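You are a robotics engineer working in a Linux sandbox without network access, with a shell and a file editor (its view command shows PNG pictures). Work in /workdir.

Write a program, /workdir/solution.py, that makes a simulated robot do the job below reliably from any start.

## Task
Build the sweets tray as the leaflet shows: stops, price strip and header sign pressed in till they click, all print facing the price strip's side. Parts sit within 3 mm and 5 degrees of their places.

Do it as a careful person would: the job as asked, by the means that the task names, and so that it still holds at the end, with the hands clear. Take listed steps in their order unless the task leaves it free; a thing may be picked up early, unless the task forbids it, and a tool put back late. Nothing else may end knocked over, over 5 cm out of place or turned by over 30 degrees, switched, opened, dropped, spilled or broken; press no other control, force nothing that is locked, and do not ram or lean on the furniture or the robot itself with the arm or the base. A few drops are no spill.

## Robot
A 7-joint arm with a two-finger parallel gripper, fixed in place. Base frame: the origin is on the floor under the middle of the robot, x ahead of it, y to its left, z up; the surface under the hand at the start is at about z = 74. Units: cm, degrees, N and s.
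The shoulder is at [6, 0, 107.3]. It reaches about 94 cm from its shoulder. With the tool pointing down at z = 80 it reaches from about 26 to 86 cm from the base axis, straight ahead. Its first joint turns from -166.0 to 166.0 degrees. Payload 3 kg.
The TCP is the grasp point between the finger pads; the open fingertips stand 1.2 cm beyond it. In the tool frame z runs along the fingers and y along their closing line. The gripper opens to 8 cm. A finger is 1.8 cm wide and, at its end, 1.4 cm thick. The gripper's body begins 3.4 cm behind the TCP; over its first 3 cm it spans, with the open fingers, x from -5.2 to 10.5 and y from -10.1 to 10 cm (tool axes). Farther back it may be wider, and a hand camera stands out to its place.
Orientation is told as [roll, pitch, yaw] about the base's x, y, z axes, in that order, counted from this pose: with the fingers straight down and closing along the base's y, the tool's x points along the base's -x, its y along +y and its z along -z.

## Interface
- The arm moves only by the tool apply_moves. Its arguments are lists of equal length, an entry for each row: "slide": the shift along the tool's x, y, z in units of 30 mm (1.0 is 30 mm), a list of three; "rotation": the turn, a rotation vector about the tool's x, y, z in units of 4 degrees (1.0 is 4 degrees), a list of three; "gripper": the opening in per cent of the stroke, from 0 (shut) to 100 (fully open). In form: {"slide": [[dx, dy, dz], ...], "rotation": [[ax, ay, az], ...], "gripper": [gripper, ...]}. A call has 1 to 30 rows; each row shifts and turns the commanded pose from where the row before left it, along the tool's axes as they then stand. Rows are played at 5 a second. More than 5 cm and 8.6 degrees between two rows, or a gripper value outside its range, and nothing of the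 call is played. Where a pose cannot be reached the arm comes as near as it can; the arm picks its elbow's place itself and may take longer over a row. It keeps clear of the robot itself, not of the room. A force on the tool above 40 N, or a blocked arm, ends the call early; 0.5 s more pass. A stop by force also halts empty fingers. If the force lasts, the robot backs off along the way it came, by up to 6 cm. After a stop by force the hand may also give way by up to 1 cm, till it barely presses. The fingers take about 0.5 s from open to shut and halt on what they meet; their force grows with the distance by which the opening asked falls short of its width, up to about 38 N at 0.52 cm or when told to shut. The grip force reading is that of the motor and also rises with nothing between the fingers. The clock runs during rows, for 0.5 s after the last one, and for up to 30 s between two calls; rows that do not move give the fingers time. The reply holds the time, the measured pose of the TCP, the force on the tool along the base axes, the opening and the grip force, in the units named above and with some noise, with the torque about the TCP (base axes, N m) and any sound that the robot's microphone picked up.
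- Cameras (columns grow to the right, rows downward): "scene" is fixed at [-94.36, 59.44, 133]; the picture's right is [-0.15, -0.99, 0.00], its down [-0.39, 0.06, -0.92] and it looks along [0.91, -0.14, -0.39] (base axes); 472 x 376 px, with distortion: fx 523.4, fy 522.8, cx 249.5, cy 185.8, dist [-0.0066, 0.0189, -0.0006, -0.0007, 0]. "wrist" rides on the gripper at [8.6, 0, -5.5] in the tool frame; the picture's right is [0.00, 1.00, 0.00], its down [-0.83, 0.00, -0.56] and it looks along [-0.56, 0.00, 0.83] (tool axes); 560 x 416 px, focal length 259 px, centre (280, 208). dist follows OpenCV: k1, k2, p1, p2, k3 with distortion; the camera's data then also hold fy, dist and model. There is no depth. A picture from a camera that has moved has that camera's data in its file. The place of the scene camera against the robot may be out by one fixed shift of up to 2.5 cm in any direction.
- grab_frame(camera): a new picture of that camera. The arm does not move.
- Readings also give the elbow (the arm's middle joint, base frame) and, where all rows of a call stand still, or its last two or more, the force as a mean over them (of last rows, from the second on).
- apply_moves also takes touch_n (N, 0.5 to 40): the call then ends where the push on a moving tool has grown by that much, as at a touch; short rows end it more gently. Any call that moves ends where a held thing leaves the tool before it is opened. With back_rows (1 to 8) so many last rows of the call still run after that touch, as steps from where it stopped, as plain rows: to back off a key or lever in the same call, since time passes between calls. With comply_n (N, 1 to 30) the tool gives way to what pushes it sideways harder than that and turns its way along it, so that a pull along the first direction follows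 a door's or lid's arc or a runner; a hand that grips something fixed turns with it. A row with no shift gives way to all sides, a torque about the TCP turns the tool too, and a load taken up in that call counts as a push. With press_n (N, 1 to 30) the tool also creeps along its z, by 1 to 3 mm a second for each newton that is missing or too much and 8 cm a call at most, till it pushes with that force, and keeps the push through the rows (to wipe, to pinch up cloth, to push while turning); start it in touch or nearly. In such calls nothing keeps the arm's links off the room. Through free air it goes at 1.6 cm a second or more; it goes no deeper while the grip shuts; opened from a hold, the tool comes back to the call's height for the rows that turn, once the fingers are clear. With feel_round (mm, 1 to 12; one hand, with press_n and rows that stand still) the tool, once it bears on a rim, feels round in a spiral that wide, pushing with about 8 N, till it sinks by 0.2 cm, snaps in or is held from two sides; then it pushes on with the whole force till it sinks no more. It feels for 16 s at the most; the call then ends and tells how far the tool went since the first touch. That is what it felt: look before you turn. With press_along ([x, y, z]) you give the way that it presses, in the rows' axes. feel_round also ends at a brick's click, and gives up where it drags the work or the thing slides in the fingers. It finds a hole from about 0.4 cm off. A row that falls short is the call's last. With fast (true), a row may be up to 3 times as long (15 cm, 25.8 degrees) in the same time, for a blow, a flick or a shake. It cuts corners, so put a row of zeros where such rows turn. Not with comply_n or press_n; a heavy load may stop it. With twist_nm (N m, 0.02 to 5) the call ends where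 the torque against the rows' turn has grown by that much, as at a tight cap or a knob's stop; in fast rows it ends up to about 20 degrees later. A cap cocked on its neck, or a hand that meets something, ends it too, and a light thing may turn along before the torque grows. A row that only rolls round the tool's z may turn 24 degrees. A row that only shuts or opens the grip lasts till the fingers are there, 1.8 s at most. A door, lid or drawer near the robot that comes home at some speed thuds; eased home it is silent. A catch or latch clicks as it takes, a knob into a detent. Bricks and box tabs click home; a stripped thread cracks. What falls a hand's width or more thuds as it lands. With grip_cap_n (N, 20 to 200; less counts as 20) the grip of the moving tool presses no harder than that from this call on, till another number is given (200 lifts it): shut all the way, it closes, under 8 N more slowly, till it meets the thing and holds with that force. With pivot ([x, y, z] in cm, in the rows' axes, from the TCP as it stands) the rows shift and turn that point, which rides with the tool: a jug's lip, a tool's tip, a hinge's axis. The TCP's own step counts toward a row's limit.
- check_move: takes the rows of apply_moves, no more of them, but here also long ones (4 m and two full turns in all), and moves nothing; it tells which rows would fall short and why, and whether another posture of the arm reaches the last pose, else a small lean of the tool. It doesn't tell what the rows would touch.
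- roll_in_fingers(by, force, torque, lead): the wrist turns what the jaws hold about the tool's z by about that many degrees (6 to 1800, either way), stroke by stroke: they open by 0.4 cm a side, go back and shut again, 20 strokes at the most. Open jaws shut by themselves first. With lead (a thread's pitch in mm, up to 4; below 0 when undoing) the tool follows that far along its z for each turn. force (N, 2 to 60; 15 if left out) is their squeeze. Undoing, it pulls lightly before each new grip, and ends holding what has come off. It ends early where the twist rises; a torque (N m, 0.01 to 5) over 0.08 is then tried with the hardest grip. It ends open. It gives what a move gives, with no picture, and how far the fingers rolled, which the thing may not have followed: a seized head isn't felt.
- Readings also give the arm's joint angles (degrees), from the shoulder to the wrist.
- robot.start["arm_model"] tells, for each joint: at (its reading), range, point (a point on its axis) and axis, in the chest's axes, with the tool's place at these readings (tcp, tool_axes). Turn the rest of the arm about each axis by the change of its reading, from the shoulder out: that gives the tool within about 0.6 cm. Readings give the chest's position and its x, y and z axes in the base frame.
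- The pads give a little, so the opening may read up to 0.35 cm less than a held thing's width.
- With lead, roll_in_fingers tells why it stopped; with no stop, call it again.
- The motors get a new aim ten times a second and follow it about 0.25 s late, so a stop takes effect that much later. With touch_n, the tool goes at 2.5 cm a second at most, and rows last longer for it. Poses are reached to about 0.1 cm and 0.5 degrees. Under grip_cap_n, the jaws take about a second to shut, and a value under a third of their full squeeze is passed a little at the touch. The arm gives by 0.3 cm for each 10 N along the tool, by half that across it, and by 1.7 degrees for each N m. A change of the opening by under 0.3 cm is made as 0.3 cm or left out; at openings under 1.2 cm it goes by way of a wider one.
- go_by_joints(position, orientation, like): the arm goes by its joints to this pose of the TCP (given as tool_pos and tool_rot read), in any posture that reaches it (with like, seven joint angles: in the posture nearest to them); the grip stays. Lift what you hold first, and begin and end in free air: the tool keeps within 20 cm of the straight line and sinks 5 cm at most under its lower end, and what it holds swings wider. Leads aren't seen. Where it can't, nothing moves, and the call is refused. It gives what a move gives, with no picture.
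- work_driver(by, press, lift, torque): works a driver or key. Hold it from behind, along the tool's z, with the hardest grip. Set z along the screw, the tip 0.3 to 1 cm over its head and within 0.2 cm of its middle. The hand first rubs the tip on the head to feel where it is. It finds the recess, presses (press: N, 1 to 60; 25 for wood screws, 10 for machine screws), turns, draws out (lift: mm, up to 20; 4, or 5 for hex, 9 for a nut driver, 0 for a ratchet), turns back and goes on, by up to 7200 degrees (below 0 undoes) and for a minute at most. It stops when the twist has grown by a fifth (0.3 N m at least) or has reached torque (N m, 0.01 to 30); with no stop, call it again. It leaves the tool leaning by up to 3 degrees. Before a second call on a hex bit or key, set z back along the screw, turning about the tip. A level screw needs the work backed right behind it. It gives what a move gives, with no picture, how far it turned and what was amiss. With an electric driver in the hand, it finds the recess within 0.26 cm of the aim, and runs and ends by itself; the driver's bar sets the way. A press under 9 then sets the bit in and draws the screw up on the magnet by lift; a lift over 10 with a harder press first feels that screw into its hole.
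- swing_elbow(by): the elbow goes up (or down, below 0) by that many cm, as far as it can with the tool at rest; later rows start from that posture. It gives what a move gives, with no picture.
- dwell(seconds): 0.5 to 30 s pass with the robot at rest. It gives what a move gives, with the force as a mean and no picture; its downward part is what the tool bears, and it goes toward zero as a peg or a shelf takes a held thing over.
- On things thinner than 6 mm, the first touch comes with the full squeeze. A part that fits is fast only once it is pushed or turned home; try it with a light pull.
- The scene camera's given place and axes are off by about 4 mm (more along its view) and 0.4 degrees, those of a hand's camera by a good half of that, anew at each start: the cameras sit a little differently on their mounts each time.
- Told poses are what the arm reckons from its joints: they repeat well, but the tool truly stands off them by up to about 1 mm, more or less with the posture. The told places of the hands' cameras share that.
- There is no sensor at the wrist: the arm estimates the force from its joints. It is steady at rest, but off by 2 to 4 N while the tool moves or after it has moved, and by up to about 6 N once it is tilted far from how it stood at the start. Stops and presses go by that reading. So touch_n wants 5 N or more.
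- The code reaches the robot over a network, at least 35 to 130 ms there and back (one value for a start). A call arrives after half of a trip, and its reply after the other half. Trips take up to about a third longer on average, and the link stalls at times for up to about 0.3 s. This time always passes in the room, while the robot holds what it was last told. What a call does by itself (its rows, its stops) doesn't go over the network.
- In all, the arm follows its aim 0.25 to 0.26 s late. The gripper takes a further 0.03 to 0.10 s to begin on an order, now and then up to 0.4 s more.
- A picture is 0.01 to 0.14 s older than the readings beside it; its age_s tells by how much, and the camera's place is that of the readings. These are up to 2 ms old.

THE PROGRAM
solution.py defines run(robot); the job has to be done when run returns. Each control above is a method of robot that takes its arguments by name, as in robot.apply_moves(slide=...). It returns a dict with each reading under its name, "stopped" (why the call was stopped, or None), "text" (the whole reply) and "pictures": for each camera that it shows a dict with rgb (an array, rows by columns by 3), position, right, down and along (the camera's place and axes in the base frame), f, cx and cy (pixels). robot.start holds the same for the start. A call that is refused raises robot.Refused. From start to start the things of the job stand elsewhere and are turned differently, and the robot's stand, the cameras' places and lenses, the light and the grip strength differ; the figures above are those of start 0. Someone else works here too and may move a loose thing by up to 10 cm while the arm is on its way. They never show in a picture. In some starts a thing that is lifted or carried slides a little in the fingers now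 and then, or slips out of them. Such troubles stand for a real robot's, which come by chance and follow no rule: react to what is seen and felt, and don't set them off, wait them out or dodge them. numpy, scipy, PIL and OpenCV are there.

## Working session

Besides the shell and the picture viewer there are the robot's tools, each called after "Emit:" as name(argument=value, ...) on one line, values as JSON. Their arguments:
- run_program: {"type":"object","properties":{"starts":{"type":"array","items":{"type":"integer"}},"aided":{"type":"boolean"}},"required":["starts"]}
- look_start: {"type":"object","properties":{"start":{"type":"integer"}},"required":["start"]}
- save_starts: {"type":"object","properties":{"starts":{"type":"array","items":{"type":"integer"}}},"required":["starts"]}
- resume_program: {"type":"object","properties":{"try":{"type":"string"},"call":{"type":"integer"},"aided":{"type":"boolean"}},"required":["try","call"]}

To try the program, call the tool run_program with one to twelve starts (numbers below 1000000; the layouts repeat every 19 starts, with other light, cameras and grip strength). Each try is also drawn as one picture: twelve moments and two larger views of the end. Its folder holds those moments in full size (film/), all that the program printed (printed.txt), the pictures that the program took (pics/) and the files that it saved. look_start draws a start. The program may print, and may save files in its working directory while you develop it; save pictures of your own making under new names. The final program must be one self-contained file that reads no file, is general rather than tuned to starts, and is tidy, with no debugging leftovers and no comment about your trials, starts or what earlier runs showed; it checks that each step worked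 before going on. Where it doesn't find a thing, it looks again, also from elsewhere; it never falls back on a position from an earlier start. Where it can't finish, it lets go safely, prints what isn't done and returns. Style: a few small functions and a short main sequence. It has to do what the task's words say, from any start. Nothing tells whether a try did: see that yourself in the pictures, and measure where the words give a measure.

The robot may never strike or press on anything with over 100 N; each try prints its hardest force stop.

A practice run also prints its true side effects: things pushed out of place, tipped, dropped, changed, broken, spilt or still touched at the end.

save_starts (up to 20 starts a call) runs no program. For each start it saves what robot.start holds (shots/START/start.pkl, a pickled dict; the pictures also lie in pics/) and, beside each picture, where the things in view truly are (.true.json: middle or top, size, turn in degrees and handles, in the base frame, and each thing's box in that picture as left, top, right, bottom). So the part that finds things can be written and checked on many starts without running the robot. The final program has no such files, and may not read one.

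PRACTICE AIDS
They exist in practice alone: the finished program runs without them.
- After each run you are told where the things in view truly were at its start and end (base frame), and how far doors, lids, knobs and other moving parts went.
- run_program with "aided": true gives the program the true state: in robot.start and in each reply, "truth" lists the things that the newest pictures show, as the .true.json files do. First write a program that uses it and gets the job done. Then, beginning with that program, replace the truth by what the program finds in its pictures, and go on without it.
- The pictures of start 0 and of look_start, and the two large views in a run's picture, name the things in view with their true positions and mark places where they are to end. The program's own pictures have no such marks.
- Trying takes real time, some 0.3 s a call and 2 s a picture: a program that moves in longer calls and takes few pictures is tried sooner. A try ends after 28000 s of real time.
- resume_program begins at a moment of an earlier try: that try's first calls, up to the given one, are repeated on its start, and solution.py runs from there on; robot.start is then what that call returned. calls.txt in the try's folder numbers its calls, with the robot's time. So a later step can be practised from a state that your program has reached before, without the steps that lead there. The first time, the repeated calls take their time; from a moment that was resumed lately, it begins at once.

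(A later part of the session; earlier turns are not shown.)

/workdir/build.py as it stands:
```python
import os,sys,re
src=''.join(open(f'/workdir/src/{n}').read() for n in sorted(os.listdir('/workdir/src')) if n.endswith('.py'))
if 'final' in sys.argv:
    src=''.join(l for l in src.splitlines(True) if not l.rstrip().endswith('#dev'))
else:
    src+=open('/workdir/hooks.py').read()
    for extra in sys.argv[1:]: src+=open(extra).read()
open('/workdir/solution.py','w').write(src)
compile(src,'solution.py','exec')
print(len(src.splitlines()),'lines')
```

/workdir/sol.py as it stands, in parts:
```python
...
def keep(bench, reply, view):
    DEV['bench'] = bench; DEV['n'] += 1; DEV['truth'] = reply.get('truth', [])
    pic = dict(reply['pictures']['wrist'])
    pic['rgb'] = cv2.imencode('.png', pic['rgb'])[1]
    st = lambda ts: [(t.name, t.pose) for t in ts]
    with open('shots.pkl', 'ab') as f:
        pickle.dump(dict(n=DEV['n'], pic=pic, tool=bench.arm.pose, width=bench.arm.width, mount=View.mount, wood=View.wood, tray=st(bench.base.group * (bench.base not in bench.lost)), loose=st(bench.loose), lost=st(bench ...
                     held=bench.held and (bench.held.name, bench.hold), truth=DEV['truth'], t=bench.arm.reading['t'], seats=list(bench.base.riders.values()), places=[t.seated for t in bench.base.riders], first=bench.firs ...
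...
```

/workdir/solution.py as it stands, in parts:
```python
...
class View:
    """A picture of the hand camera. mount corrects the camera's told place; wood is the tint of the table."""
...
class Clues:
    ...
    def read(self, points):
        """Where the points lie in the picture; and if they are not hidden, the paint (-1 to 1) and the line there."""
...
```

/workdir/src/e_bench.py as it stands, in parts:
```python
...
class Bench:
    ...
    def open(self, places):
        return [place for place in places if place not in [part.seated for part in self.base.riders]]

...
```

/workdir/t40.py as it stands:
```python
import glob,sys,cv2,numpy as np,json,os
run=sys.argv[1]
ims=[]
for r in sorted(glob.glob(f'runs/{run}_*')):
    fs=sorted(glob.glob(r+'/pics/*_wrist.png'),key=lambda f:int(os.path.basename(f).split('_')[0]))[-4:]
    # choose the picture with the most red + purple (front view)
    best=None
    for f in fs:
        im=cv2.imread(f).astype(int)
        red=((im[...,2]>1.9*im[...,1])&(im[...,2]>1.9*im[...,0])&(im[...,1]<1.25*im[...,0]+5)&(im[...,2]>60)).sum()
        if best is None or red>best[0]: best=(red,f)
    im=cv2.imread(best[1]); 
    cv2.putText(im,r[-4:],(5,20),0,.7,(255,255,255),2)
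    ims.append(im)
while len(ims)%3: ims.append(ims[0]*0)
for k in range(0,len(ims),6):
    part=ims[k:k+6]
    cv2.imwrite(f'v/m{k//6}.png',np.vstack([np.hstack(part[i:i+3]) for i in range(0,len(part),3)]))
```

```bash
cd /workdir && grep -n -A5 "def snap" src/e_bench.py && python - <<'E'
import ast,collections,re
s=open('/workdir/solution.py').read();t=ast.parse(s)
names=collections.Counter(re.findall(r'[A-Za-z_]\w*',s))
defs=[n.name for n in ast.walk(t) if isinstance(n,(ast.FunctionDef,ast.ClassDef))]
defs+=[x.id for n in t.body if isinstance(n,ast.Assign) for tg in n.targets for x in ast.walk(tg) if isinstance(x,ast.Name)]
print('used once:',[d for d in defs if names[d]<2])
for f in ast.walk(t):
    if isinstance(f,ast.FunctionDef):
        st={n.id for n in ast.walk(f) if isinstance(n,ast.Name) and isinstance(n.ctx,ast.Store)}|{a.arg for a in f.args.args}
        ld={n.id for n in ast.walk(f) if isinstance(n,ast.Name) and isinstance(n.ctx,ast.Load)}
        if st-ld-{'_','self'}: print('unused',f.name,st-ld-{'_','self'})
        for b in ast.walk(f):
            body=getattr(b,'body',None)
            if isinstance(body,list):
                for a,c in zip(body,body[1:]):
                    if isinstance(a,ast.Assign) and isinstance(c,ast.Return) and isinstance(c.value,ast.Name) and isinstance(a.targets[0],ast.Name) and a.targets[0].id==c.value.id: print('temp',f.name)
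E
```

```text
115:    def snap(self):
116-        self.arm.call("grab_frame", camera="wrist")
117-        view = View(self.arm.reading["pictures"]["wrist"], self.arm.pose, self.arm.width)
118-        keep(self, self.arm.reading, view)  #dev
119-        return view
120-
used once: []
unused votes {'layer'}
temp snap
```

```bash
cd /workdir && python - <<'E'
p='src/e_bench.py';s=open(p).read()
s=s.replace('''        view = View(self.arm.reading["pictures"]["wrist"], self.arm.pose, self.arm.width)
        keep(self, self.arm.reading, view)  #dev
        return view
''','''        keep(self, self.arm.reading, View(self.arm.reading["pictures"]["wrist"], self.arm.pose, self.arm.width))  #dev
        return View(self.arm.reading["pictures"]["wrist"], self.arm.pose, self.arm.width)
''')
open(p,'w').write(s)
E
python build.py final && diff old/final_038.py solution.py; python smoke.py | tail -1; cp solution.py old/final_039.py; md5sum solution.py
```

```text
1851 lines
1345,1346c1345
<         view = View(self.arm.reading["pictures"]["wrist"], self.arm.pose, self.arm.width)
<         return view
---
>         return View(self.arm.reading["pictures"]["wrist"], self.arm.pose, self.arm.width)
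smoke ok
4acab2dccd69fac225822930f20c86e7  solution.py
```

Emit:
run_program(starts=[5012,5013,5014,5015,5016,5017,5018,5019,5020,5021,5022,5023], aided=false)

```text
start 5012: the program ran to its end; ended at 996 s after 536 calls; force stops 0; side effects: none; picture: runs/039_start5012/film.png
truly, at the start (base frame, cm): display tray base middle [70.2, -12.9, 75.5], turned 180.0 degrees; narrow notched rail middle [52.7, -4.3, 74.8], turned -90.0 degrees; wide notched rail middle [45.1, -8.2, 74.8], turned -85.0 degrees; lane divider middle [75.8, 9.4, 77.1], turned -12.0 degrees; lane divider middle [57.4, 18.5, 77.1], turned 20.0 degrees; lane divider middle [87.3, 29.9, 77.1], turned 170.0 degrees; lane divider middle [76.7, 25.1, 77.1], turned 126.0 degrees; spring pusher middle [61.4, -29.1, 76.9], turned 96.0 degrees; price tag middle [56.0, -51.6, 75.8], turned 114.0 degrees; spring pusher middle [59.5, -36.9, 76.9], turned 82.0 degrees; price tag middle [45.7, -29.3, 75.8], turned -105.0 degrees; spring pusher middle [68.5, -47.8, 76.9], turned 93.0 degrees; price tag middle [55.1, -45.1, 75.8], turned 115.0 degrees; front stop middle [68.0, 16.3, 74.5], turned 176.0 degrees; front stop middle [63.7, 30.1, 74.5], turned -132.0 degrees; front stop middle [66.1, 4.6, 74.5], turned 157.0 degrees
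truly, at the end (base frame, cm): display tray base middle [70.2, -12.9, 75.5], turned 180.0 degrees; narrow notched rail middle [70.2, -18.8, 76.6], turned 0.0 degrees; wide notched rail middle [70.2, -6.7, 76.6], turned 180.0 degrees; lane divider middle [73.8, -13.3, 78.9], turned -180.0 degrees; lane divider middle [66.8, -13.4, 78.9], turned -180.0 degrees; lane divider middle [59.8, -13.2, 78.9], turned 0.0 degrees; lane divider middle [80.8, -13.4, 78.9], turned -180.0 degrees; spring pusher middle [63.2, -13.2, 78.7], turned 180.0 degrees; price tag middle [77.3, -3.3, 78.4], turned 180.0 degrees; spring pusher middle [70.3, -13.4, 78.7], turned -180.0 degrees; price tag middle [70.3, -3.3, 78.4], turned 180.0 degrees; spring pusher middle [77.3, -13.3, 78.7], turned -180.0 degrees; price tag middle [63.3, -3.3, 78.4], turned -180.0 degrees; front stop middle [63.2, -5.7, 78.6], turned 0.0 degrees; front stop middle [77.2, -5.7, 78.6], turned 0.0 degrees; front stop middle [70.2, -5.7, 78.6], turned 0.0 degrees
Trying again: the stop is not where it was.
The tray is built.

start 5013: the program ran to its end; ended at 990 s after 537 calls; force stops 0; side effects: none; picture: runs/039_start5013/film.png
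truly, at the start (base frame, cm): display tray base middle [54.3, 33.1, 75.5], turned -45.0 degrees; narrow notched rail middle [43.1, 23.6, 74.8], turned -45.0 degrees; wide notched rail middle [39.0, 17.6, 74.8], turned -49.0 degrees; lane divider middle [43.2, 53.6, 77.1], turned 27.0 degrees; lane divider middle [59.8, 49.5, 77.1], turned -140.0 degrees; lane divider middle [28.5, 51.1, 77.1], turned -17.0 degrees; lane divider middle [31.8, 75.8, 77.1], turned 143.0 degrees; spring pusher middle [63.1, 14.1, 76.9], turned -24.0 degrees; price tag middle [65.1, 6.5, 75.8], turned 33.0 degrees; spring pusher middle [86.7, 6.9, 76.9], turned 31.0 degrees; price tag middle [62.5, -3.8, 75.8], turned 177.0 degrees; spring pusher middle [77.7, -1.3, 76.9], turned -42.0 degrees; price tag middle [77.2, 12.2, 75.8], turned -131.0 degrees; front stop middle [15.0, 59.5, 74.5], turned 41.0 degrees; front stop middle [32.5, 38.3, 74.5], turned 173.0 degrees; front stop middle [42.6, 72.7, 74.5], turned 160.0 degrees
truly, at the end (base frame, cm): display tray base middle [54.3, 33.1, 75.5], turned -45.0 degrees; narrow notched rail middle [58.5, 37.3, 76.6], turned -45.0 degrees; wide notched rail middle [50.0, 28.7, 76.6], turned -45.0 degrees; lane divider middle [47.2, 40.8, 78.9], turned -45.0 degrees; lane divider middle [62.0, 26.0, 78.9], turned 135.0 degrees; lane divider middle [52.1, 35.9, 78.9], turned 135.0 degrees; lane divider middle [57.1, 30.9, 78.9], turned 135.0 degrees; spring pusher middle [54.6, 33.5, 78.7], turned -45.0 degrees; price tag middle [42.6, 31.3, 78.4], turned -45.0 degrees; spring pusher middle [59.5, 28.4, 78.7], turned -45.0 degrees; price tag middle [47.5, 26.3, 78.4], turned -45.0 degrees; spring pusher middle [49.7, 38.3, 78.7],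 turned -45.0 degrees; price tag middle [52.5, 21.4, 78.4], turned -45.0 degrees; front stop middle [44.4, 33.0, 78.6], turned -45.0 degrees; front stop middle [49.3, 28.0, 78.6], turned -45.0 degrees; front stop middle [54.3, 23.1, 78.6], turned -45.0 degrees
Trying again: the arm was stopped on its way (stopped in row 14: the held thing left the tool; the commanded pose is now the measured one).
The tray is built.

start 5014: the program ran to its end; ended at 1237 s after 677 calls; force stops 0; side effects: none; picture: runs/039_start5014/film.png
truly, at the start (base frame, cm): display tray base middle [50.8, 43.7, 75.5], turned -45.0 degrees; narrow notched rail middle [40.2, 33.1, 74.8], turned -45.0 degrees; wide notched rail middle [43.4, 21.6, 74.8], turned -39.0 degrees; lane divider middle [37.9, 75.7, 77.1], turned 47.0 degrees; lane divider middle [25.8, 56.5, 77.1], turned -44.0 degrees; lane divider middle [25.3, 62.7, 77.1], turned -44.0 degrees; lane divider middle [26.5, 71.7, 77.1], turned -54.0 degrees; spring pusher middle [63.6, 25.9, 76.9], turned -48.0 degrees; price tag middle [77.3, 0.6, 75.8], turned -156.0 degrees; spring pusher middle [65.1, 18.4, 76.9], turned -45.0 degrees; price tag middle [69.1, 5.0, 75.8], turned -56.0 degrees; spring pusher middle [81.5, 13.5, 76.9], turned -120.0 degrees; price tag middle [56.0, 10.0, 75.8], turned -95.0 degrees; front stop middle [10.7, 50.7, 74.5], turned 102.0 degrees; front stop middle [15.2, 63.8, 74.5], turned 137.0 degrees; front stop middle [17.7, 79.6, 74.5], turned -58.0 degrees
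truly, at the end (base frame, cm): display tray base middle [50.8, 43.7, 75.5], turned -45.0 degrees; narrow notched rail middle [55.0, 47.9, 76.6], turned -45.0 degrees; wide notched rail middle [46.5, 39.4, 76.6], turned -45.0 degrees; lane divider middle [58.6, 36.6, 78.9], turned 135.0 degrees; lane divider middle [53.7, 41.5, 78.9], turned 135.0 degrees; lane divider middle [48.7, 46.5, 78.9], turned 135.0 degrees; lane divider middle [43.7, 51.4, 78.9], turned -45.0 degrees; spring pusher middle [56.2, 39.1, 78.7], turned -45.0 degrees; price tag middle [39.1, 41.9, 78.4], turned -45.0 degrees; spring pusher middle [46.2, 49.0, 78.7], turned -45.0 degrees; price tag middle [44.0, 36.9, 78.4], turned -45.0 degrees; spring pusher middle [51.2, 44.0, 78.7], turned -45.0 degrees; price tag middle [49.0, 32.0, 78.4], turned -45.0 degrees; front stop middle [45.8, 38.7, 78.6], turned -45.0 degrees; front stop middle [40.9, 43.6, 78.6], turned -45.0 degrees; front stop middle [50.8, 33.7, 78.6], turned 135.0 degrees
Trying again: the stop is not where it was.
Trying again: the arm was stopped on its way (stopped in row 14: the held thing left the tool; the commanded pose is now the measured one).
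The tray is built.

start 5015: the program ran to its end; ended at 1202 s after 633 calls; force stops 0; side effects: none; picture: runs/039_start5015/film.png
truly, at the start (base frame, cm): display tray base middle [40.2, 40.2, 75.5], turned -45.0 degrees; narrow notched rail middle [33.0, 25.4, 74.8], turned -41.0 degrees; wide notched rail middle [25.0, 23.6, 74.8], turned -45.0 degrees; lane divider middle [34.0, 61.9, 77.1], turned -43.0 degrees; lane divider middle [28.9, 74.1, 77.1], turned 48.0 degrees; lane divider middle [14.0, 60.7, 77.1], turned -41.0 degrees; lane divider middle [4.4, 69.2, 77.1], turned -112.0 degrees; spring pusher middle [52.6, 15.1, 76.9], turned 160.0 degrees; price tag middle [71.6, 21.3, 75.8], turned 162.0 degrees; spring pusher middle [70.3, 35.6, 76.9], turned -155.0 degrees; price tag middle [43.6, 10.7, 75.8], turned 122.0 degrees; spring pusher middle [63.5, 3.0, 76.9], turned 12.0 degrees; price tag middle [39.2, 7.4, 75.8], turned 125.0 degrees; front stop middle [15.4, 71.2, 74.5], turned 99.0 degrees; front stop middle [26.6, 67.6, 74.5], turned -143.0 degrees; front stop middle [9.6, 39.7, 74.5], turned -4.0 degrees
truly, at the end (base frame, cm): display tray base middle [40.2, 40.2, 75.5], turned -45.0 degrees; narrow notched rail middle [44.3, 44.4, 76.6], turned 135.0 degrees; wide notched rail middle [35.8, 35.9, 76.6], turned -45.0 degrees; lane divider middle [42.9, 38.0, 78.9], turned 135.0 degrees; lane divider middle [33.1, 47.9, 78.9], turned -45.0 degrees; lane divider middle [48.0, 33.1, 78.9], turned -45.0 degrees; lane divider middle [38.0, 42.9, 78.9], turned -45.0 degrees; spring pusher middle [45.4, 35.5, 78.7], turned -45.0 degrees; price tag middle [28.5, 38.3, 78.4], turned -44.0 degrees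; spring pusher middle [40.5, 40.5, 78.7], turned -45.0 degrees; price tag middle [33.4, 33.4, 78.4], turned -45.0 degrees; spring pusher middle [35.5, 45.4, 78.7], turned -45.0 degrees; price tag middle [38.4, 28.4, 78.4], turned -45.0 degrees; front stop middle [30.2, 40.1, 78.6], turned 135.0 degrees; front stop middle [35.1, 35.2, 78.6], turned -45.0 degrees; front stop middle [40.1, 30.2, 78.6], turned -45.0 degrees
Trying again: the arm was stopped on its way (stopped in row 10: the held thing left the tool; the commanded pose is now the measured one).
The tray is built.

start 5016: the program ran to its end; ended at 941 s after 506 calls; force stops 0; side effects: none; picture: runs/039_start5016/film.png
truly, at the start (base frame, cm): display tray base middle [41.5, 49.9, 75.5], turned 135.0 degrees; narrow notched rail middle [28.2, 37.3, 74.8], turned -41.0 degrees; wide notched rail middle [22.8, 33.6, 74.8], turned 131.0 degrees; lane divider middle [26.6, 60.2, 77.1], turned -39.0 degrees; lane divider middle [29.0, 71.4, 77.1], turned -38.0 degrees; lane divider middle [14.0, 62.2, 77.1], turned 126.0 degrees; lane divider middle [21.7, 75.4, 77.1], turned 111.0 degrees; spring pusher middle [46.7, 18.9, 76.9], turned -137.0 degrees; price tag middle [60.3, 12.3, 75.8], turned -18.0 degrees; spring pusher middle [55.8, 25.9, 76.9], turned 139.0 degrees; price tag middle [38.1, 16.5, 75.8], turned 70.0 degrees; spring pusher middle [70.1, 24.6, 76.9], turned -54.0 degrees; price tag middle [35.2, 22.0, 75.8], turned -164.0 degrees; front stop middle [11.3, 78.8, 74.5], turned -134.0 degrees; front stop middle [14.9, 51.0, 74.5], turned -176.0 degrees; front stop middle [8.3, 66.1, 74.5], turned 57.0 degrees
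truly, at the end (base frame, cm): display tray base middle [41.5, 49.9, 75.5], turned 135.0 degrees; narrow notched rail middle [37.2, 45.7, 76.6], turned -45.0 degrees; wide notched rail middle [45.9, 54.3, 76.6], turned 135.0 degrees; lane divider middle [33.8, 57.1, 78.9], turned -45.0 degrees; lane divider middle [43.6, 47.2, 78.9], turned -45.0 degrees; lane divider middle [38.7, 52.1, 78.9], turned 135.0 degrees; lane divider middle [48.6, 42.2, 78.9], turned -45.0 degrees; spring pusher middle [36.3, 54.6, 78.7], turned 135.0 degrees; price tag middle [53.2, 51.8, 78.4], turned 135.0 degrees; spring pusher middle [41.1, 49.6, 78.7], turned 135.0 degrees; price tag middle [48.3, 56.7, 78.4], turned 135.0 degrees; spring pusher middle [46.2, 44.7, 78.7], turned 135.0 degrees; price tag middle [43.4, 61.6, 78.4], turned 135.0 degrees; front stop middle [41.6, 60.0, 78.6], turned 135.0 degrees; front stop middle [46.6, 55.0, 78.6], turned 135.0 degrees; front stop middle [51.5, 50.0, 78.6], turned -45.0 degrees
The tray is built.

start 5017: the program ran to its end; ended at 1215 s after 641 calls; force stops 1, the hardest at 40 N; side effects: none; picture: runs/039_start5017/film.png
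truly, at the start (base frame, cm): display tray base middle [47.2, 47.2, 75.5], turned -45.0 degrees; narrow notched rail middle [36.6, 36.6, 74.8], turned -45.0 degrees; wide notched rail middle [40.5, 24.1, 74.8], turned -47.0 degrees; lane divider middle [40.7, 71.3, 77.1], turned 34.0 degrees; lane divider middle [6.0, 55.8, 77.1], turned 46.0 degrees; lane divider middle [25.9, 73.2, 77.1], turned -50.0 degrees; lane divider middle [7.9, 77.7, 77.1], turned -16.0 degrees; spring pusher middle [56.2, 27.6, 76.9], turned -56.0 degrees; price tag middle [58.8, 6.6, 75.8], turned -150.0 degrees; spring pusher middle [62.8, 19.3, 76.9], turned 103.0 degrees; price tag middle [67.3, 42.7, 75.8], turned -13.0 degrees; spring pusher middle [78.4, 7.1, 76.9], turned 40.0 degrees; price tag middle [78.1, 22.8, 75.8], turned -40.0 degrees; front stop middle [24.0, 55.1, 74.5], turned 70.0 degrees; front stop middle [32.0, 84.1, 74.5], turned 165.0 degrees; front stop middle [35.4, 66.9, 74.5], turned -52.0 degrees
truly, at the end (base frame, cm): display tray base middle [47.2, 47.2, 75.5], turned -45.0 degrees; narrow notched rail middle [51.4, 51.5, 76.6], turned -45.0 degrees; wide notched rail middle [42.9, 42.9, 76.6], turned -45.0 degrees; lane divider middle [40.1, 55.0, 78.9], turned 135.0 degrees; lane divider middle [45.0, 50.1, 78.9], turned -45.0 degrees; lane divider middle [55.0, 40.2, 78.9], turned 135.0 degrees; lane divider middle [50.0, 45.1, 78.9], turned 135.0 degrees; spring pusher middle [42.6, 52.5, 78.7], turned -45.0 degrees; price tag middle [35.5, 45.3, 78.4], turned -45.0 degrees; spring pusher middle [52.4, 42.6, 78.7], turned -45.0 degrees; price tag middle [40.5, 40.4, 78.4], turned -45.0 degrees; spring pusher middle [47.5, 47.5, 78.7], turned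 -45.0 degrees; price tag middle [45.4, 35.4, 78.4], turned -45.0 degrees; front stop middle [37.2, 47.1, 78.6], turned -45.0 degrees; front stop middle [47.1, 37.3, 78.6], turned -45.0 degrees; front stop middle [42.2, 42.2, 78.6], turned -45.0 degrees
Trying again: the arm was stopped on its way (stopped in row 7: the held thing left the tool; the commanded pose is now the measured one).
The tray is built.

start 5018: the program ran to its end; ended at 1285 s after 686 calls; force stops 0; side effects: none; picture: runs/039_start5018/film.png
truly, at the start (base frame, cm): display tray base middle [50.8, 36.6, 75.5], turned -45.0 degrees; narrow notched rail middle [39.4, 24.9, 74.8], turned -45.0 degrees; wide notched rail middle [35.2, 20.8, 74.8], turned -46.0 degrees; lane divider middle [31.6, 69.5, 77.1], turned -20.0 degrees; lane divider middle [39.3, 54.0, 77.1], turned -30.0 degrees; lane divider middle [24.2, 51.4, 77.1], turned 118.0 degrees; lane divider middle [20.2, 60.6, 77.1], turned 167.0 degrees; spring pusher middle [56.5, 14.7, 76.9], turned -29.0 degrees; price tag middle [59.1, 2.9, 75.8], turned 58.0 degrees; spring pusher middle [67.6, 14.5, 76.9], turned -49.0 degrees; price tag middle [65.8, 2.5, 75.8], turned -146.0 degrees; spring pusher middle [76.3, 8.7, 76.9], turned -66.0 degrees; price tag middle [47.9, 8.5, 75.8], turned -178.0 degrees; front stop middle [33.3, 45.1, 74.5], turned 48.0 degrees; front stop middle [26.8, 38.7, 74.5], turned 57.0 degrees; front stop middle [13.9, 42.6, 74.5], turned 147.0 degrees
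truly, at the end (base frame, cm): display tray base middle [50.8, 36.7, 75.5], turned -45.0 degrees; narrow notched rail middle [54.9, 40.9, 76.6], turned -45.0 degrees; wide notched rail middle [46.4, 32.4, 76.6], turned -45.0 degrees; lane divider middle [43.6, 44.5, 78.9], turned -45.0 degrees; lane divider middle [58.5, 29.5, 78.9], turned -45.0 degrees; lane divider middle [48.5, 39.5, 78.9], turned -45.0 degrees; lane divider middle [53.5, 34.5, 78.9], turned -45.0 degrees; spring pusher middle [51.0, 37.0, 78.7], turned -45.0 degrees; price tag middle [39.0, 34.8, 78.4], turned -45.0 degrees; spring pusher middle [56.0, 32.0, 78.7], turned -45.0 degrees; price tag middle [44.0, 29.9, 78.4], turned -45.0 degrees; spring pusher middle [46.1, 42.0, 78.7], turned -45.0 degrees; price tag middle [48.9, 24.9, 78.4], turned -45.0 degrees; front stop middle [40.8, 36.6, 78.6], turned 135.0 degrees; front stop middle [45.7, 31.7, 78.6], turned 135.0 degrees; front stop middle [50.7, 26.7, 78.6], turned 135.0 degrees
Trying again: the arm was stopped on its way (stopped in row 6: the held thing left the tool; the commanded pose is now the measured one).
Trying again: the stop is not where it was.
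The tray is built.

start 5019: the program ran to its end; ended at 1104 s after 581 calls; force stops 1, the hardest at 40 N; side effects: none; picture: runs/039_start5019/film.png
truly, at the start (base frame, cm): display tray base middle [47.2, 47.2, 75.5], turned -45.0 degrees; narrow notched rail middle [36.9, 33.3, 74.8], turned -42.0 degrees; wide notched rail middle [55.1, 26.6, 74.8], turned 44.0 degrees; lane divider middle [25.2, 84.9, 77.1], turned 22.0 degrees; lane divider middle [26.2, 53.8, 77.1], turned -71.0 degrees; lane divider middle [19.7, 60.7, 77.1], turned -70.0 degrees; lane divider middle [12.7, 47.2, 77.1], turned -122.0 degrees; spring pusher middle [77.4, 45.3, 76.9], turned -128.0 degrees; price tag middle [62.0, 3.9, 75.8], turned -129.0 degrees; spring pusher middle [59.6, 21.7, 76.9], turned -51.0 degrees; price tag middle [64.9, 10.1, 75.8], turned 108.0 degrees; spring pusher middle [69.7, 13.4, 76.9], turned 44.0 degrees; price tag middle [25.2, 36.9, 75.8], turned -85.0 degrees; front stop middle [20.1, 78.1, 74.5], turned 4.0 degrees; front stop middle [42.4, 70.5, 74.5], turned 114.0 degrees; front stop middle [32.7, 68.5, 74.5], turned 133.0 degrees
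truly, at the end (base frame, cm): display tray base middle [47.2, 47.2, 75.5], turned -45.0 degrees; narrow notched rail middle [51.4, 51.5, 76.6], turned -45.0 degrees; wide notched rail middle [42.9, 42.9, 76.6], turned -45.0 degrees; lane divider middle [55.0, 40.2, 78.9], turned 135.0 degrees; lane divider middle [40.2, 55.0, 78.9], turned 135.0 degrees; lane divider middle [45.1, 50.1, 78.9], turned 135.0 degrees; lane divider middle [50.1, 45.1, 78.9], turned 135.0 degrees; spring pusher middle [52.5, 42.6, 78.7], turned -45.0 degrees; price tag middle [35.5, 45.4, 78.4], turned -45.0 degrees; spring pusher middle [42.6, 52.5, 78.7], turned -45.0 degrees; price tag middle [40.5, 40.5, 78.4], turned -45.0 degrees; spring pusher middle [47.6, 47.6, 78.7], turned -45.0 degrees; price tag middle [45.4, 35.6, 78.4], turned -45.0 degrees; front stop middle [42.2, 42.2, 78.6], turned -45.0 degrees; front stop middle [47.1, 37.3, 78.6], turned -45.0 degrees; front stop middle [37.2, 47.1, 78.6], turned 135.0 degrees
Trying again: the pusher is not where it was.
The tray is built.

start 5020: the program ran to its end; ended at 1172 s after 614 calls; force stops 0; side effects: none; picture: runs/039_start5020/film.png
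truly, at the start (base frame, cm): display tray base middle [60.4, 38.3, 75.5], turned -34.0 degrees; narrow notched rail middle [49.4, 24.7, 74.8], turned -41.0 degrees; wide notched rail middle [48.2, 15.9, 74.8], turned -48.0 degrees; lane divider middle [51.4, 55.7, 77.1], turned -43.0 degrees; lane divider middle [47.9, 61.9, 77.1], turned -62.0 degrees; lane divider middle [34.5, 60.6, 77.1], turned -33.0 degrees; lane divider middle [36.6, 75.5, 77.1], turned -88.0 degrees; spring pusher middle [67.0, 16.3, 76.9], turned -56.0 degrees; price tag middle [87.7, -7.2, 75.8], turned 3.0 degrees; spring pusher middle [76.9, 13.7, 76.9], turned -62.0 degrees; price tag middle [71.8, -3.7, 75.8], turned 48.0 degrees; spring pusher middle [84.5, 7.8, 76.9], turned 135.0 degrees; price tag middle [70.6, 2.8, 75.8], turned -45.0 degrees; front stop middle [36.9, 44.6, 74.5], turned 43.0 degrees; front stop middle [15.2, 64.2, 74.5], turned 60.0 degrees; front stop middle [39.4, 52.6, 74.5], turned 112.0 degrees
truly, at the end (base frame, cm): display tray base middle [60.4, 38.3, 75.5], turned -34.0 degrees; narrow notched rail middle [63.8, 43.2, 76.6], turned -34.0 degrees; wide notched rail middle [57.0, 33.2, 76.6], turned -34.0 degrees; lane divider middle [52.1, 44.6, 78.9], turned 145.0 degrees; lane divider middle [63.6, 36.7, 78.9], turned -35.0 degrees; lane divider middle [57.8, 40.6, 78.9], turned -35.0 degrees; lane divider middle [69.4, 32.8, 78.9], turned 146.0 degrees; spring pusher middle [60.7, 38.6, 78.7], turned -35.0 degrees; price tag middle [49.3, 34.3, 78.4], turned -34.0 degrees; spring pusher middle [66.5, 34.7, 78.7], turned -34.0 degrees; price tag middle [55.1, 30.4, 78.4], turned -35.0 degrees; spring pusher middle [54.9, 42.6, 78.7], turned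 -34.0 degrees; price tag middle [60.8, 26.4, 78.4], turned -34.0 degrees; front stop middle [62.3, 28.5, 78.6], turned -34.0 degrees; front stop middle [50.7, 36.4, 78.6], turned -34.0 degrees; front stop middle [56.5, 32.4, 78.6], turned -35.0 degrees
Trying again: the pusher is not where it was.
Trying again: the arm was stopped on its way (stopped in row 6: the held thing left the tool; the commanded pose is now the measured one).
The tray is built.

start 5021: the program ran to its end; ended at 955 s after 532 calls; force stops 0; side effects: none; picture: runs/039_start5021/film.png
truly, at the start (base frame, cm): display tray base middle [50.8, 36.6, 75.5], turned -45.0 degrees; narrow notched rail middle [40.5, 26.4, 74.8], turned -41.0 degrees; wide notched rail middle [35.2, 21.3, 74.8], turned -41.0 degrees; lane divider middle [40.5, 52.4, 77.1], turned -63.0 degrees; lane divider middle [35.7, 59.6, 77.1], turned 147.0 degrees; lane divider middle [29.5, 69.5, 77.1], turned 62.0 degrees; lane divider middle [28.8, 42.5, 77.1], turned 106.0 degrees; spring pusher middle [58.9, 17.5, 76.9], turned -46.0 degrees; price tag middle [48.9, 11.7, 75.8], turned -163.0 degrees; spring pusher middle [64.7, 9.8, 76.9], turned -34.0 degrees; price tag middle [83.7, 5.9, 75.8], turned 150.0 degrees; spring pusher middle [71.9, -0.3, 76.9], turned -170.0 degrees; price tag middle [85.9, 27.4, 75.8], turned 130.0 degrees; front stop middle [19.9, 67.8, 74.5], turned 13.0 degrees; front stop middle [22.6, 54.3, 74.5], turned 45.0 degrees; front stop middle [8.3, 60.8, 74.5], turned 153.0 degrees
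truly, at the end (base frame, cm): display tray base middle [50.8, 36.7, 75.5], turned -45.0 degrees; narrow notched rail middle [54.9, 40.9, 76.6], turned 135.0 degrees; wide notched rail middle [46.4, 32.4, 76.6], turned -45.0 degrees; lane divider middle [58.5, 29.5, 78.9], turned 135.0 degrees; lane divider middle [48.6, 39.6, 78.9], turned 135.0 degrees; lane divider middle [43.6, 44.5, 78.9], turned -45.0 degrees; lane divider middle [53.5, 34.5, 78.9], turned -45.0 degrees; spring pusher middle [46.1, 41.9, 78.7], turned -45.0 degrees; price tag middle [39.0, 34.9, 78.4], turned -45.0 degrees; spring pusher middle [51.0, 37.0, 78.7], turned -45.0 degrees; price tag middle [44.0, 29.9, 78.4], turned -45.0 degrees; spring pusher middle [56.0, 32.1, 78.7], turned -45.0 degrees; price tag middle [48.9, 25.0, 78.4], turned -45.0 degrees; front stop middle [50.6, 26.7, 78.6], turned -45.0 degrees; front stop middle [40.7, 36.6, 78.6], turned -45.0 degrees; front stop middle [45.7, 31.7, 78.6], turned -45.0 degrees
The tray is built.

start 5022: the program ran to its end; ended at 1442 s after 787 calls; force stops 0; side effects: none; picture: runs/039_start5022/film.png
truly, at the start (base frame, cm): display tray base middle [50.8, 43.7, 75.5], turned -45.0 degrees; narrow notched rail middle [40.1, 33.0, 74.8], turned -48.0 degrees; wide notched rail middle [35.0, 29.8, 74.8], turned -42.0 degrees; lane divider middle [39.5, 62.7, 77.1], turned -74.0 degrees; lane divider middle [20.1, 57.2, 77.1], turned 40.0 degrees; lane divider middle [26.5, 84.8, 77.1], turned -161.0 degrees; lane divider middle [33.0, 75.8, 77.1], turned -54.0 degrees; spring pusher middle [78.9, 13.9, 76.9], turned -60.0 degrees; price tag middle [62.1, 28.1, 75.8], turned -94.0 degrees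; spring pusher middle [66.9, 16.2, 76.9], turned -69.0 degrees; price tag middle [75.3, -3.0, 75.8], turned -107.0 degrees; spring pusher middle [51.3, 12.1, 76.9], turned -156.0 degrees; price tag middle [68.3, 33.6, 75.8], turned -146.0 degrees; front stop middle [33.7, 52.5, 74.5], turned -39.0 degrees; front stop middle [13.7, 67.5, 74.5], turned -72.0 degrees; front stop middle [27.9, 58.6, 74.5], turned 152.0 degrees
truly, at the end (base frame, cm): display tray base middle [50.8, 43.7, 75.5], turned -45.0 degrees; narrow notched rail middle [55.0, 47.9, 76.6], turned -45.0 degrees; wide notched rail middle [46.5, 39.4, 76.6], turned -45.0 degrees; lane divider middle [48.6, 46.5, 78.9], turned -45.0 degrees; lane divider middle [43.6, 51.4, 78.9], turned 135.0 degrees; lane divider middle [58.5, 36.7, 78.9], turned -45.0 degrees; lane divider middle [53.6, 41.6, 78.9], turned -45.0 degrees; spring pusher middle [46.1, 48.9, 78.7], turned -45.0 degrees; price tag middle [39.1, 41.9, 78.4], turned -45.0 degrees; spring pusher middle [56.0, 39.1, 78.7], turned -45.0 degrees; price tag middle [44.0, 37.0, 78.4], turned -45.0 degrees; spring pusher middle [51.1, 44.0, 78.7], turned -45.0 degrees; price tag middle [49.0, 32.0, 78.4], turned -45.0 degrees; front stop middle [50.7, 33.7, 78.6], turned 135.0 degrees; front stop middle [45.8, 38.7, 78.6], turned 135.0 degrees; front stop middle [40.8, 43.6, 78.6], turned 135.0 degrees
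Trying again: the stop is not where it was.
Trying again: the arm was stopped on its way (stopped in row 16: the held thing left the tool; the commanded pose is now the measured one).
Trying again: the arm was stopped on its way (stopped in row 24: the held thing left the tool; the commanded pose is now the measured one).
Trying again: the stop is not where it was.
The tray is built.

start 5023: the program ran to its end; ended at 1044 s after 575 calls; force stops 0; side effects: none; picture: runs/039_start5023/film.png
truly, at the start (base frame, cm): display tray base middle [54.3, 47.3, 75.5], turned -45.0 degrees; narrow notched rail middle [43.4, 37.1, 74.8], turned -41.0 degrees; wide notched rail middle [51.7, 20.0, 74.8], turned -48.0 degrees; lane divider middle [38.8, 58.7, 77.1], turned -28.0 degrees; lane divider middle [25.6, 57.5, 77.1], turned -131.0 degrees; lane divider middle [32.7, 76.8, 77.1], turned -49.0 degrees; lane divider middle [26.4, 85.3, 77.1], turned 131.0 degrees; spring pusher middle [62.5, 24.6, 76.9], turned -44.0 degrees; price tag middle [75.1, 3.2, 75.8], turned 89.0 degrees; spring pusher middle [68.1, 20.9, 76.9], turned -47.0 degrees; price tag middle [84.3, 8.7, 75.8], turned 87.0 degrees; spring pusher middle [70.9, 14.0, 76.9], turned -50.0 degrees; price tag middle [81.6, 18.6, 75.8], turned 150.0 degrees; front stop middle [27.3, 40.6, 74.5], turned 110.0 degrees; front stop middle [21.7, 50.8, 76.3], turned 137.0 degrees; front stop middle [45.8, 77.1, 74.5], turned 176.0 degrees
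truly, at the end (base frame, cm): display tray base middle [54.3, 47.3, 75.5], turned -45.0 degrees; narrow notched rail middle [58.5, 51.5, 76.6], turned -45.0 degrees; wide notched rail middle [49.9, 42.9, 76.6], turned -45.0 degrees; lane divider middle [47.1, 55.0, 78.9], turned 135.0 degrees; lane divider middle [52.1, 50.0, 78.9], turned 135.0 degrees; lane divider middle [57.2, 45.1, 78.9], turned -45.0 degrees; lane divider middle [62.0, 40.1, 78.9], turned 135.0 degrees; spring pusher middle [49.6, 52.5, 78.7], turned -45.0 degrees; price tag middle [42.6, 45.5, 78.4], turned -45.0 degrees; spring pusher middle [59.5, 42.6, 78.7], turned -45.0 degrees; price tag middle [47.5, 40.5, 78.4], turned -45.0 degrees; spring pusher middle [54.6, 47.5, 78.7], turned -45.0 degrees; price tag middle [52.5, 35.6, 78.4], turned -45.0 degrees; front stop middle [49.2, 42.2, 78.6], turned -45.0 degrees; front stop middle [44.3, 47.2, 78.6], turned 135.0 degrees; front stop middle [54.2, 37.3, 78.6], turned -45.0 degrees
The tray is built.
```

```bash
cd /workdir && python t40.py 039; echo "no click: $(grep -h 'no click' runs/039_*/printed.txt | wc -l)"; echo "slips: $(grep -h 'left the tool' runs/039_*/printed.txt | wc -l) in $(grep -l 'left the tool' runs/039_*/printed.txt | wc -l)"; echo "not where: $(grep -h 'not where' runs/039_*/printed.txt | wc -l) in $(grep -l 'not where' runs/039_*/printed.txt | wc -l)"; md5sum solution.py runs/039_start5012/solution.py
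python - <<'E'
s=open('t41.py').read()
head,tail=s.split('L=(-7,0,7)')
D='''import numpy as np
D={
5012:"70.2 -12.9 180 70.2 -18.8 70.2 -6.7 73.8 -13.3 66.8 -13.4 59.8 -13.2 80.8 -13.4 63.2 -13.2 70.3 -13.4 77.3 -13.3 77.3 -3.3 70.3 -3.3 63.3 -3.3 63.2 -5.7 77.2 -5.7 70.2 -5.7",
5013:"54.3 33.1 -45 58.5 37.3 50.0 28.7 47.2 40.8 62.0 26.0 52.1 35.9 57.1 30.9 54.6 33.5 59.5 28.4 49.7 38.3 42.6 31.3 47.5 26.3 52.5 21.4 44.4 33.0 49.3 28.0 54.3 23.1",
5014:"50.8 43.7 -45 55.0 47.9 46.5 39.4 58.6 36.6 53.7 41.5 48.7 46.5 43.7 51.4 56.2 39.1 46.2 49.0 51.2 44.0 39.1 41.9 44.0 36.9 49.0 32.0 45.8 38.7 40.9 43.6 50.8 33.7",
5015:"40.2 40.2 -45 44.3 44.4 35.8 35.9 42.9 38.0 33.1 47.9 48.0 33.1 38.0 42.9 45.4 35.5 40.5 40.5 35.5 45.4 28.5 38.3 33.4 33.4 38.4 28.4 30.2 40.1 35.1 35.2 40.1 30.2",
5016:"41.5 49.9 135 37.2 45.7 45.9 54.3 33.8 57.1 43.6 47.2 38.7 52.1 48.6 42.2 36.3 54.6 41.1 49.6 46.2 44.7 53.2 51.8 48.3 56.7 43.4 61.6 41.6 60.0 46.6 55.0 51.5 50.0",
5017:"47.2 47.2 -45 51.4 51.5 42.9 42.9 40.1 55.0 45.0 50.1 55.0 40.2 50.0 45.1 42.6 52.5 52.4 42.6 47.5 47.5 35.5 45.3 40.5 40.4 45.4 35.4 37.2 47.1 47.1 37.3 42.2 42.2",
5018:"50.8 36.7 -45 54.9 40.9 46.4 32.4 43.6 44.5 58.5 29.5 48.5 39.5 53.5 34.5 51.0 37.0 56.0 32.0 46.1 42.0 39.0 34.8 44.0 29.9 48.9 24.9 40.8 36.6 45.7 31.7 50.7 26.7",
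5019:"47.2 47.2 -45 51.4 51.5 42.9 42.9 55.0 40.2 40.2 55.0 45.1 50.1 50.1 45.1 52.5 42.6 42.6 52.5 47.6 47.6 35.5 45.4 40.5 40.5 45.4 35.6 42.2 42.2 47.1 37.3 37.2 47.1",
5020:"60.4 38.3 -34.4 63.8 43.2 57.0 33.2 52.1 44.6 63.6 36.7 57.8 40.6 69.4 32.8 60.7 38.6 66.5 34.7 54.9 42.6 49.3 34.3 55.1 30.4 60.8 26.4 62.3 28.5 50.7 36.4 56.5 32.4",
5021:"50.8 36.7 -45 54.9 40.9 46.4 32.4 58.5 29.5 48.6 39.6 43.6 44.5 53.5 34.5 46.1 41.9 51.0 37.0 56.0 32.1 39.0 34.9 44.0 29.9 48.9 25.0 50.6 26.7 40.7 36.6 45.7 31.7",
5022:"50.8 43.7 -45 55.0 47.9 46.5 39.4 48.6 46.5 43.6 51.4 58.5 36.7 53.6 41.6 46.1 48.9 56.0 39.1 51.1 44.0 39.1 41.9 44.0 37.0 49.0 32.0 50.7 33.7 45.8 38.7 40.8 43.6",
5023:"54.3 47.3 -45 58.5 51.5 49.9 42.9 47.1 55.0 52.1 50.0 57.2 45.1 62.0 40.1 49.6 52.5 59.5 42.6 54.6 47.5 42.6 45.5 47.5 40.5 52.5 35.6 49.2 42.2 44.3 47.2 54.2 37.3"}
'''
exec(D+'L=(-7,0,7)'+tail)
E
```

```text
no click: 0
slips: 8 in 7
not where: 7 in 6
4acab2dccd69fac225822930f20c86e7  solution.py
4acab2dccd69fac225822930f20c86e7  runs/039_start5012/solution.py
5012 worst mm 1.4
5013 worst mm 1.2
5014 worst mm 1.8
5015 worst mm 1.0
5016 worst mm 1.3
5017 worst mm 1.7
5018 worst mm 1.2
5019 worst mm 1.7
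5020 worst mm 1.7
5021 worst mm 1.4
5022 worst mm 1.4
5023 worst mm 1.4
```

View /workdir/v/m0.png

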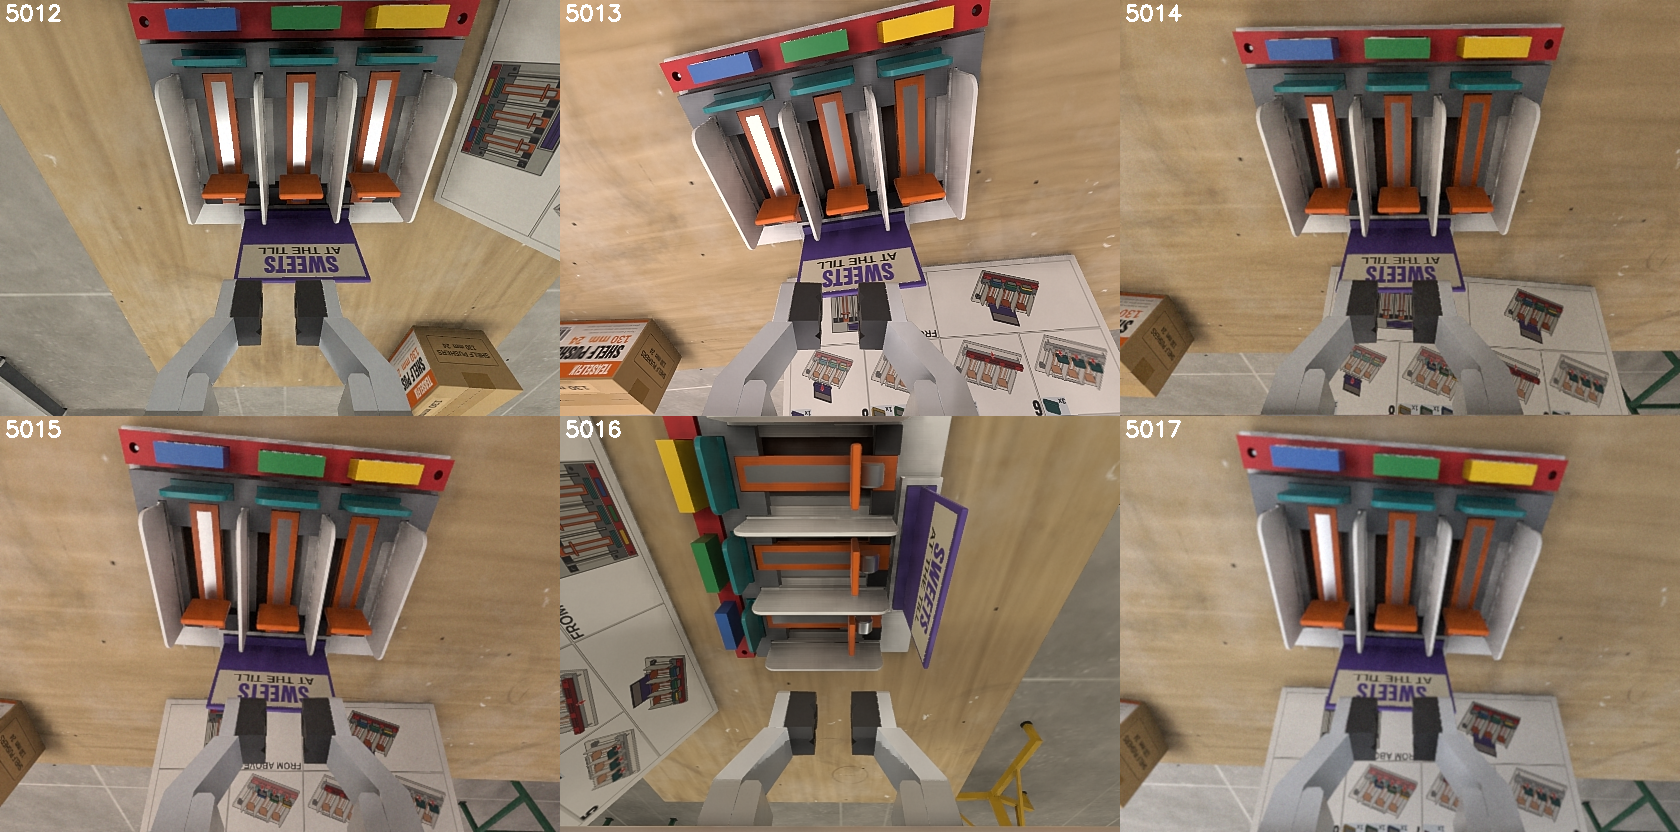

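View /workdir/v/m1.png

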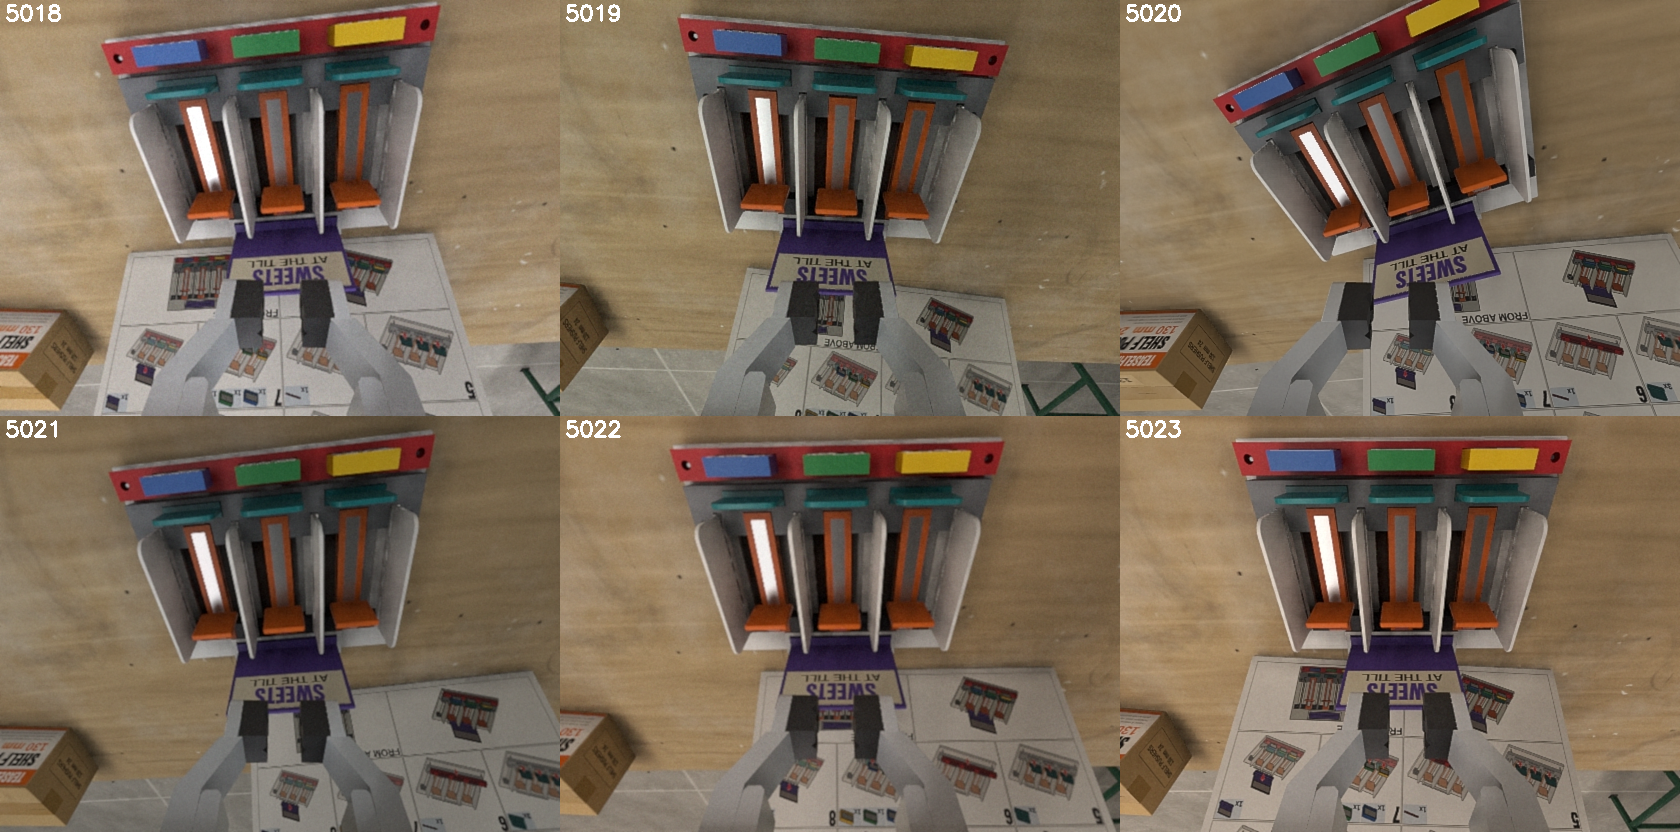

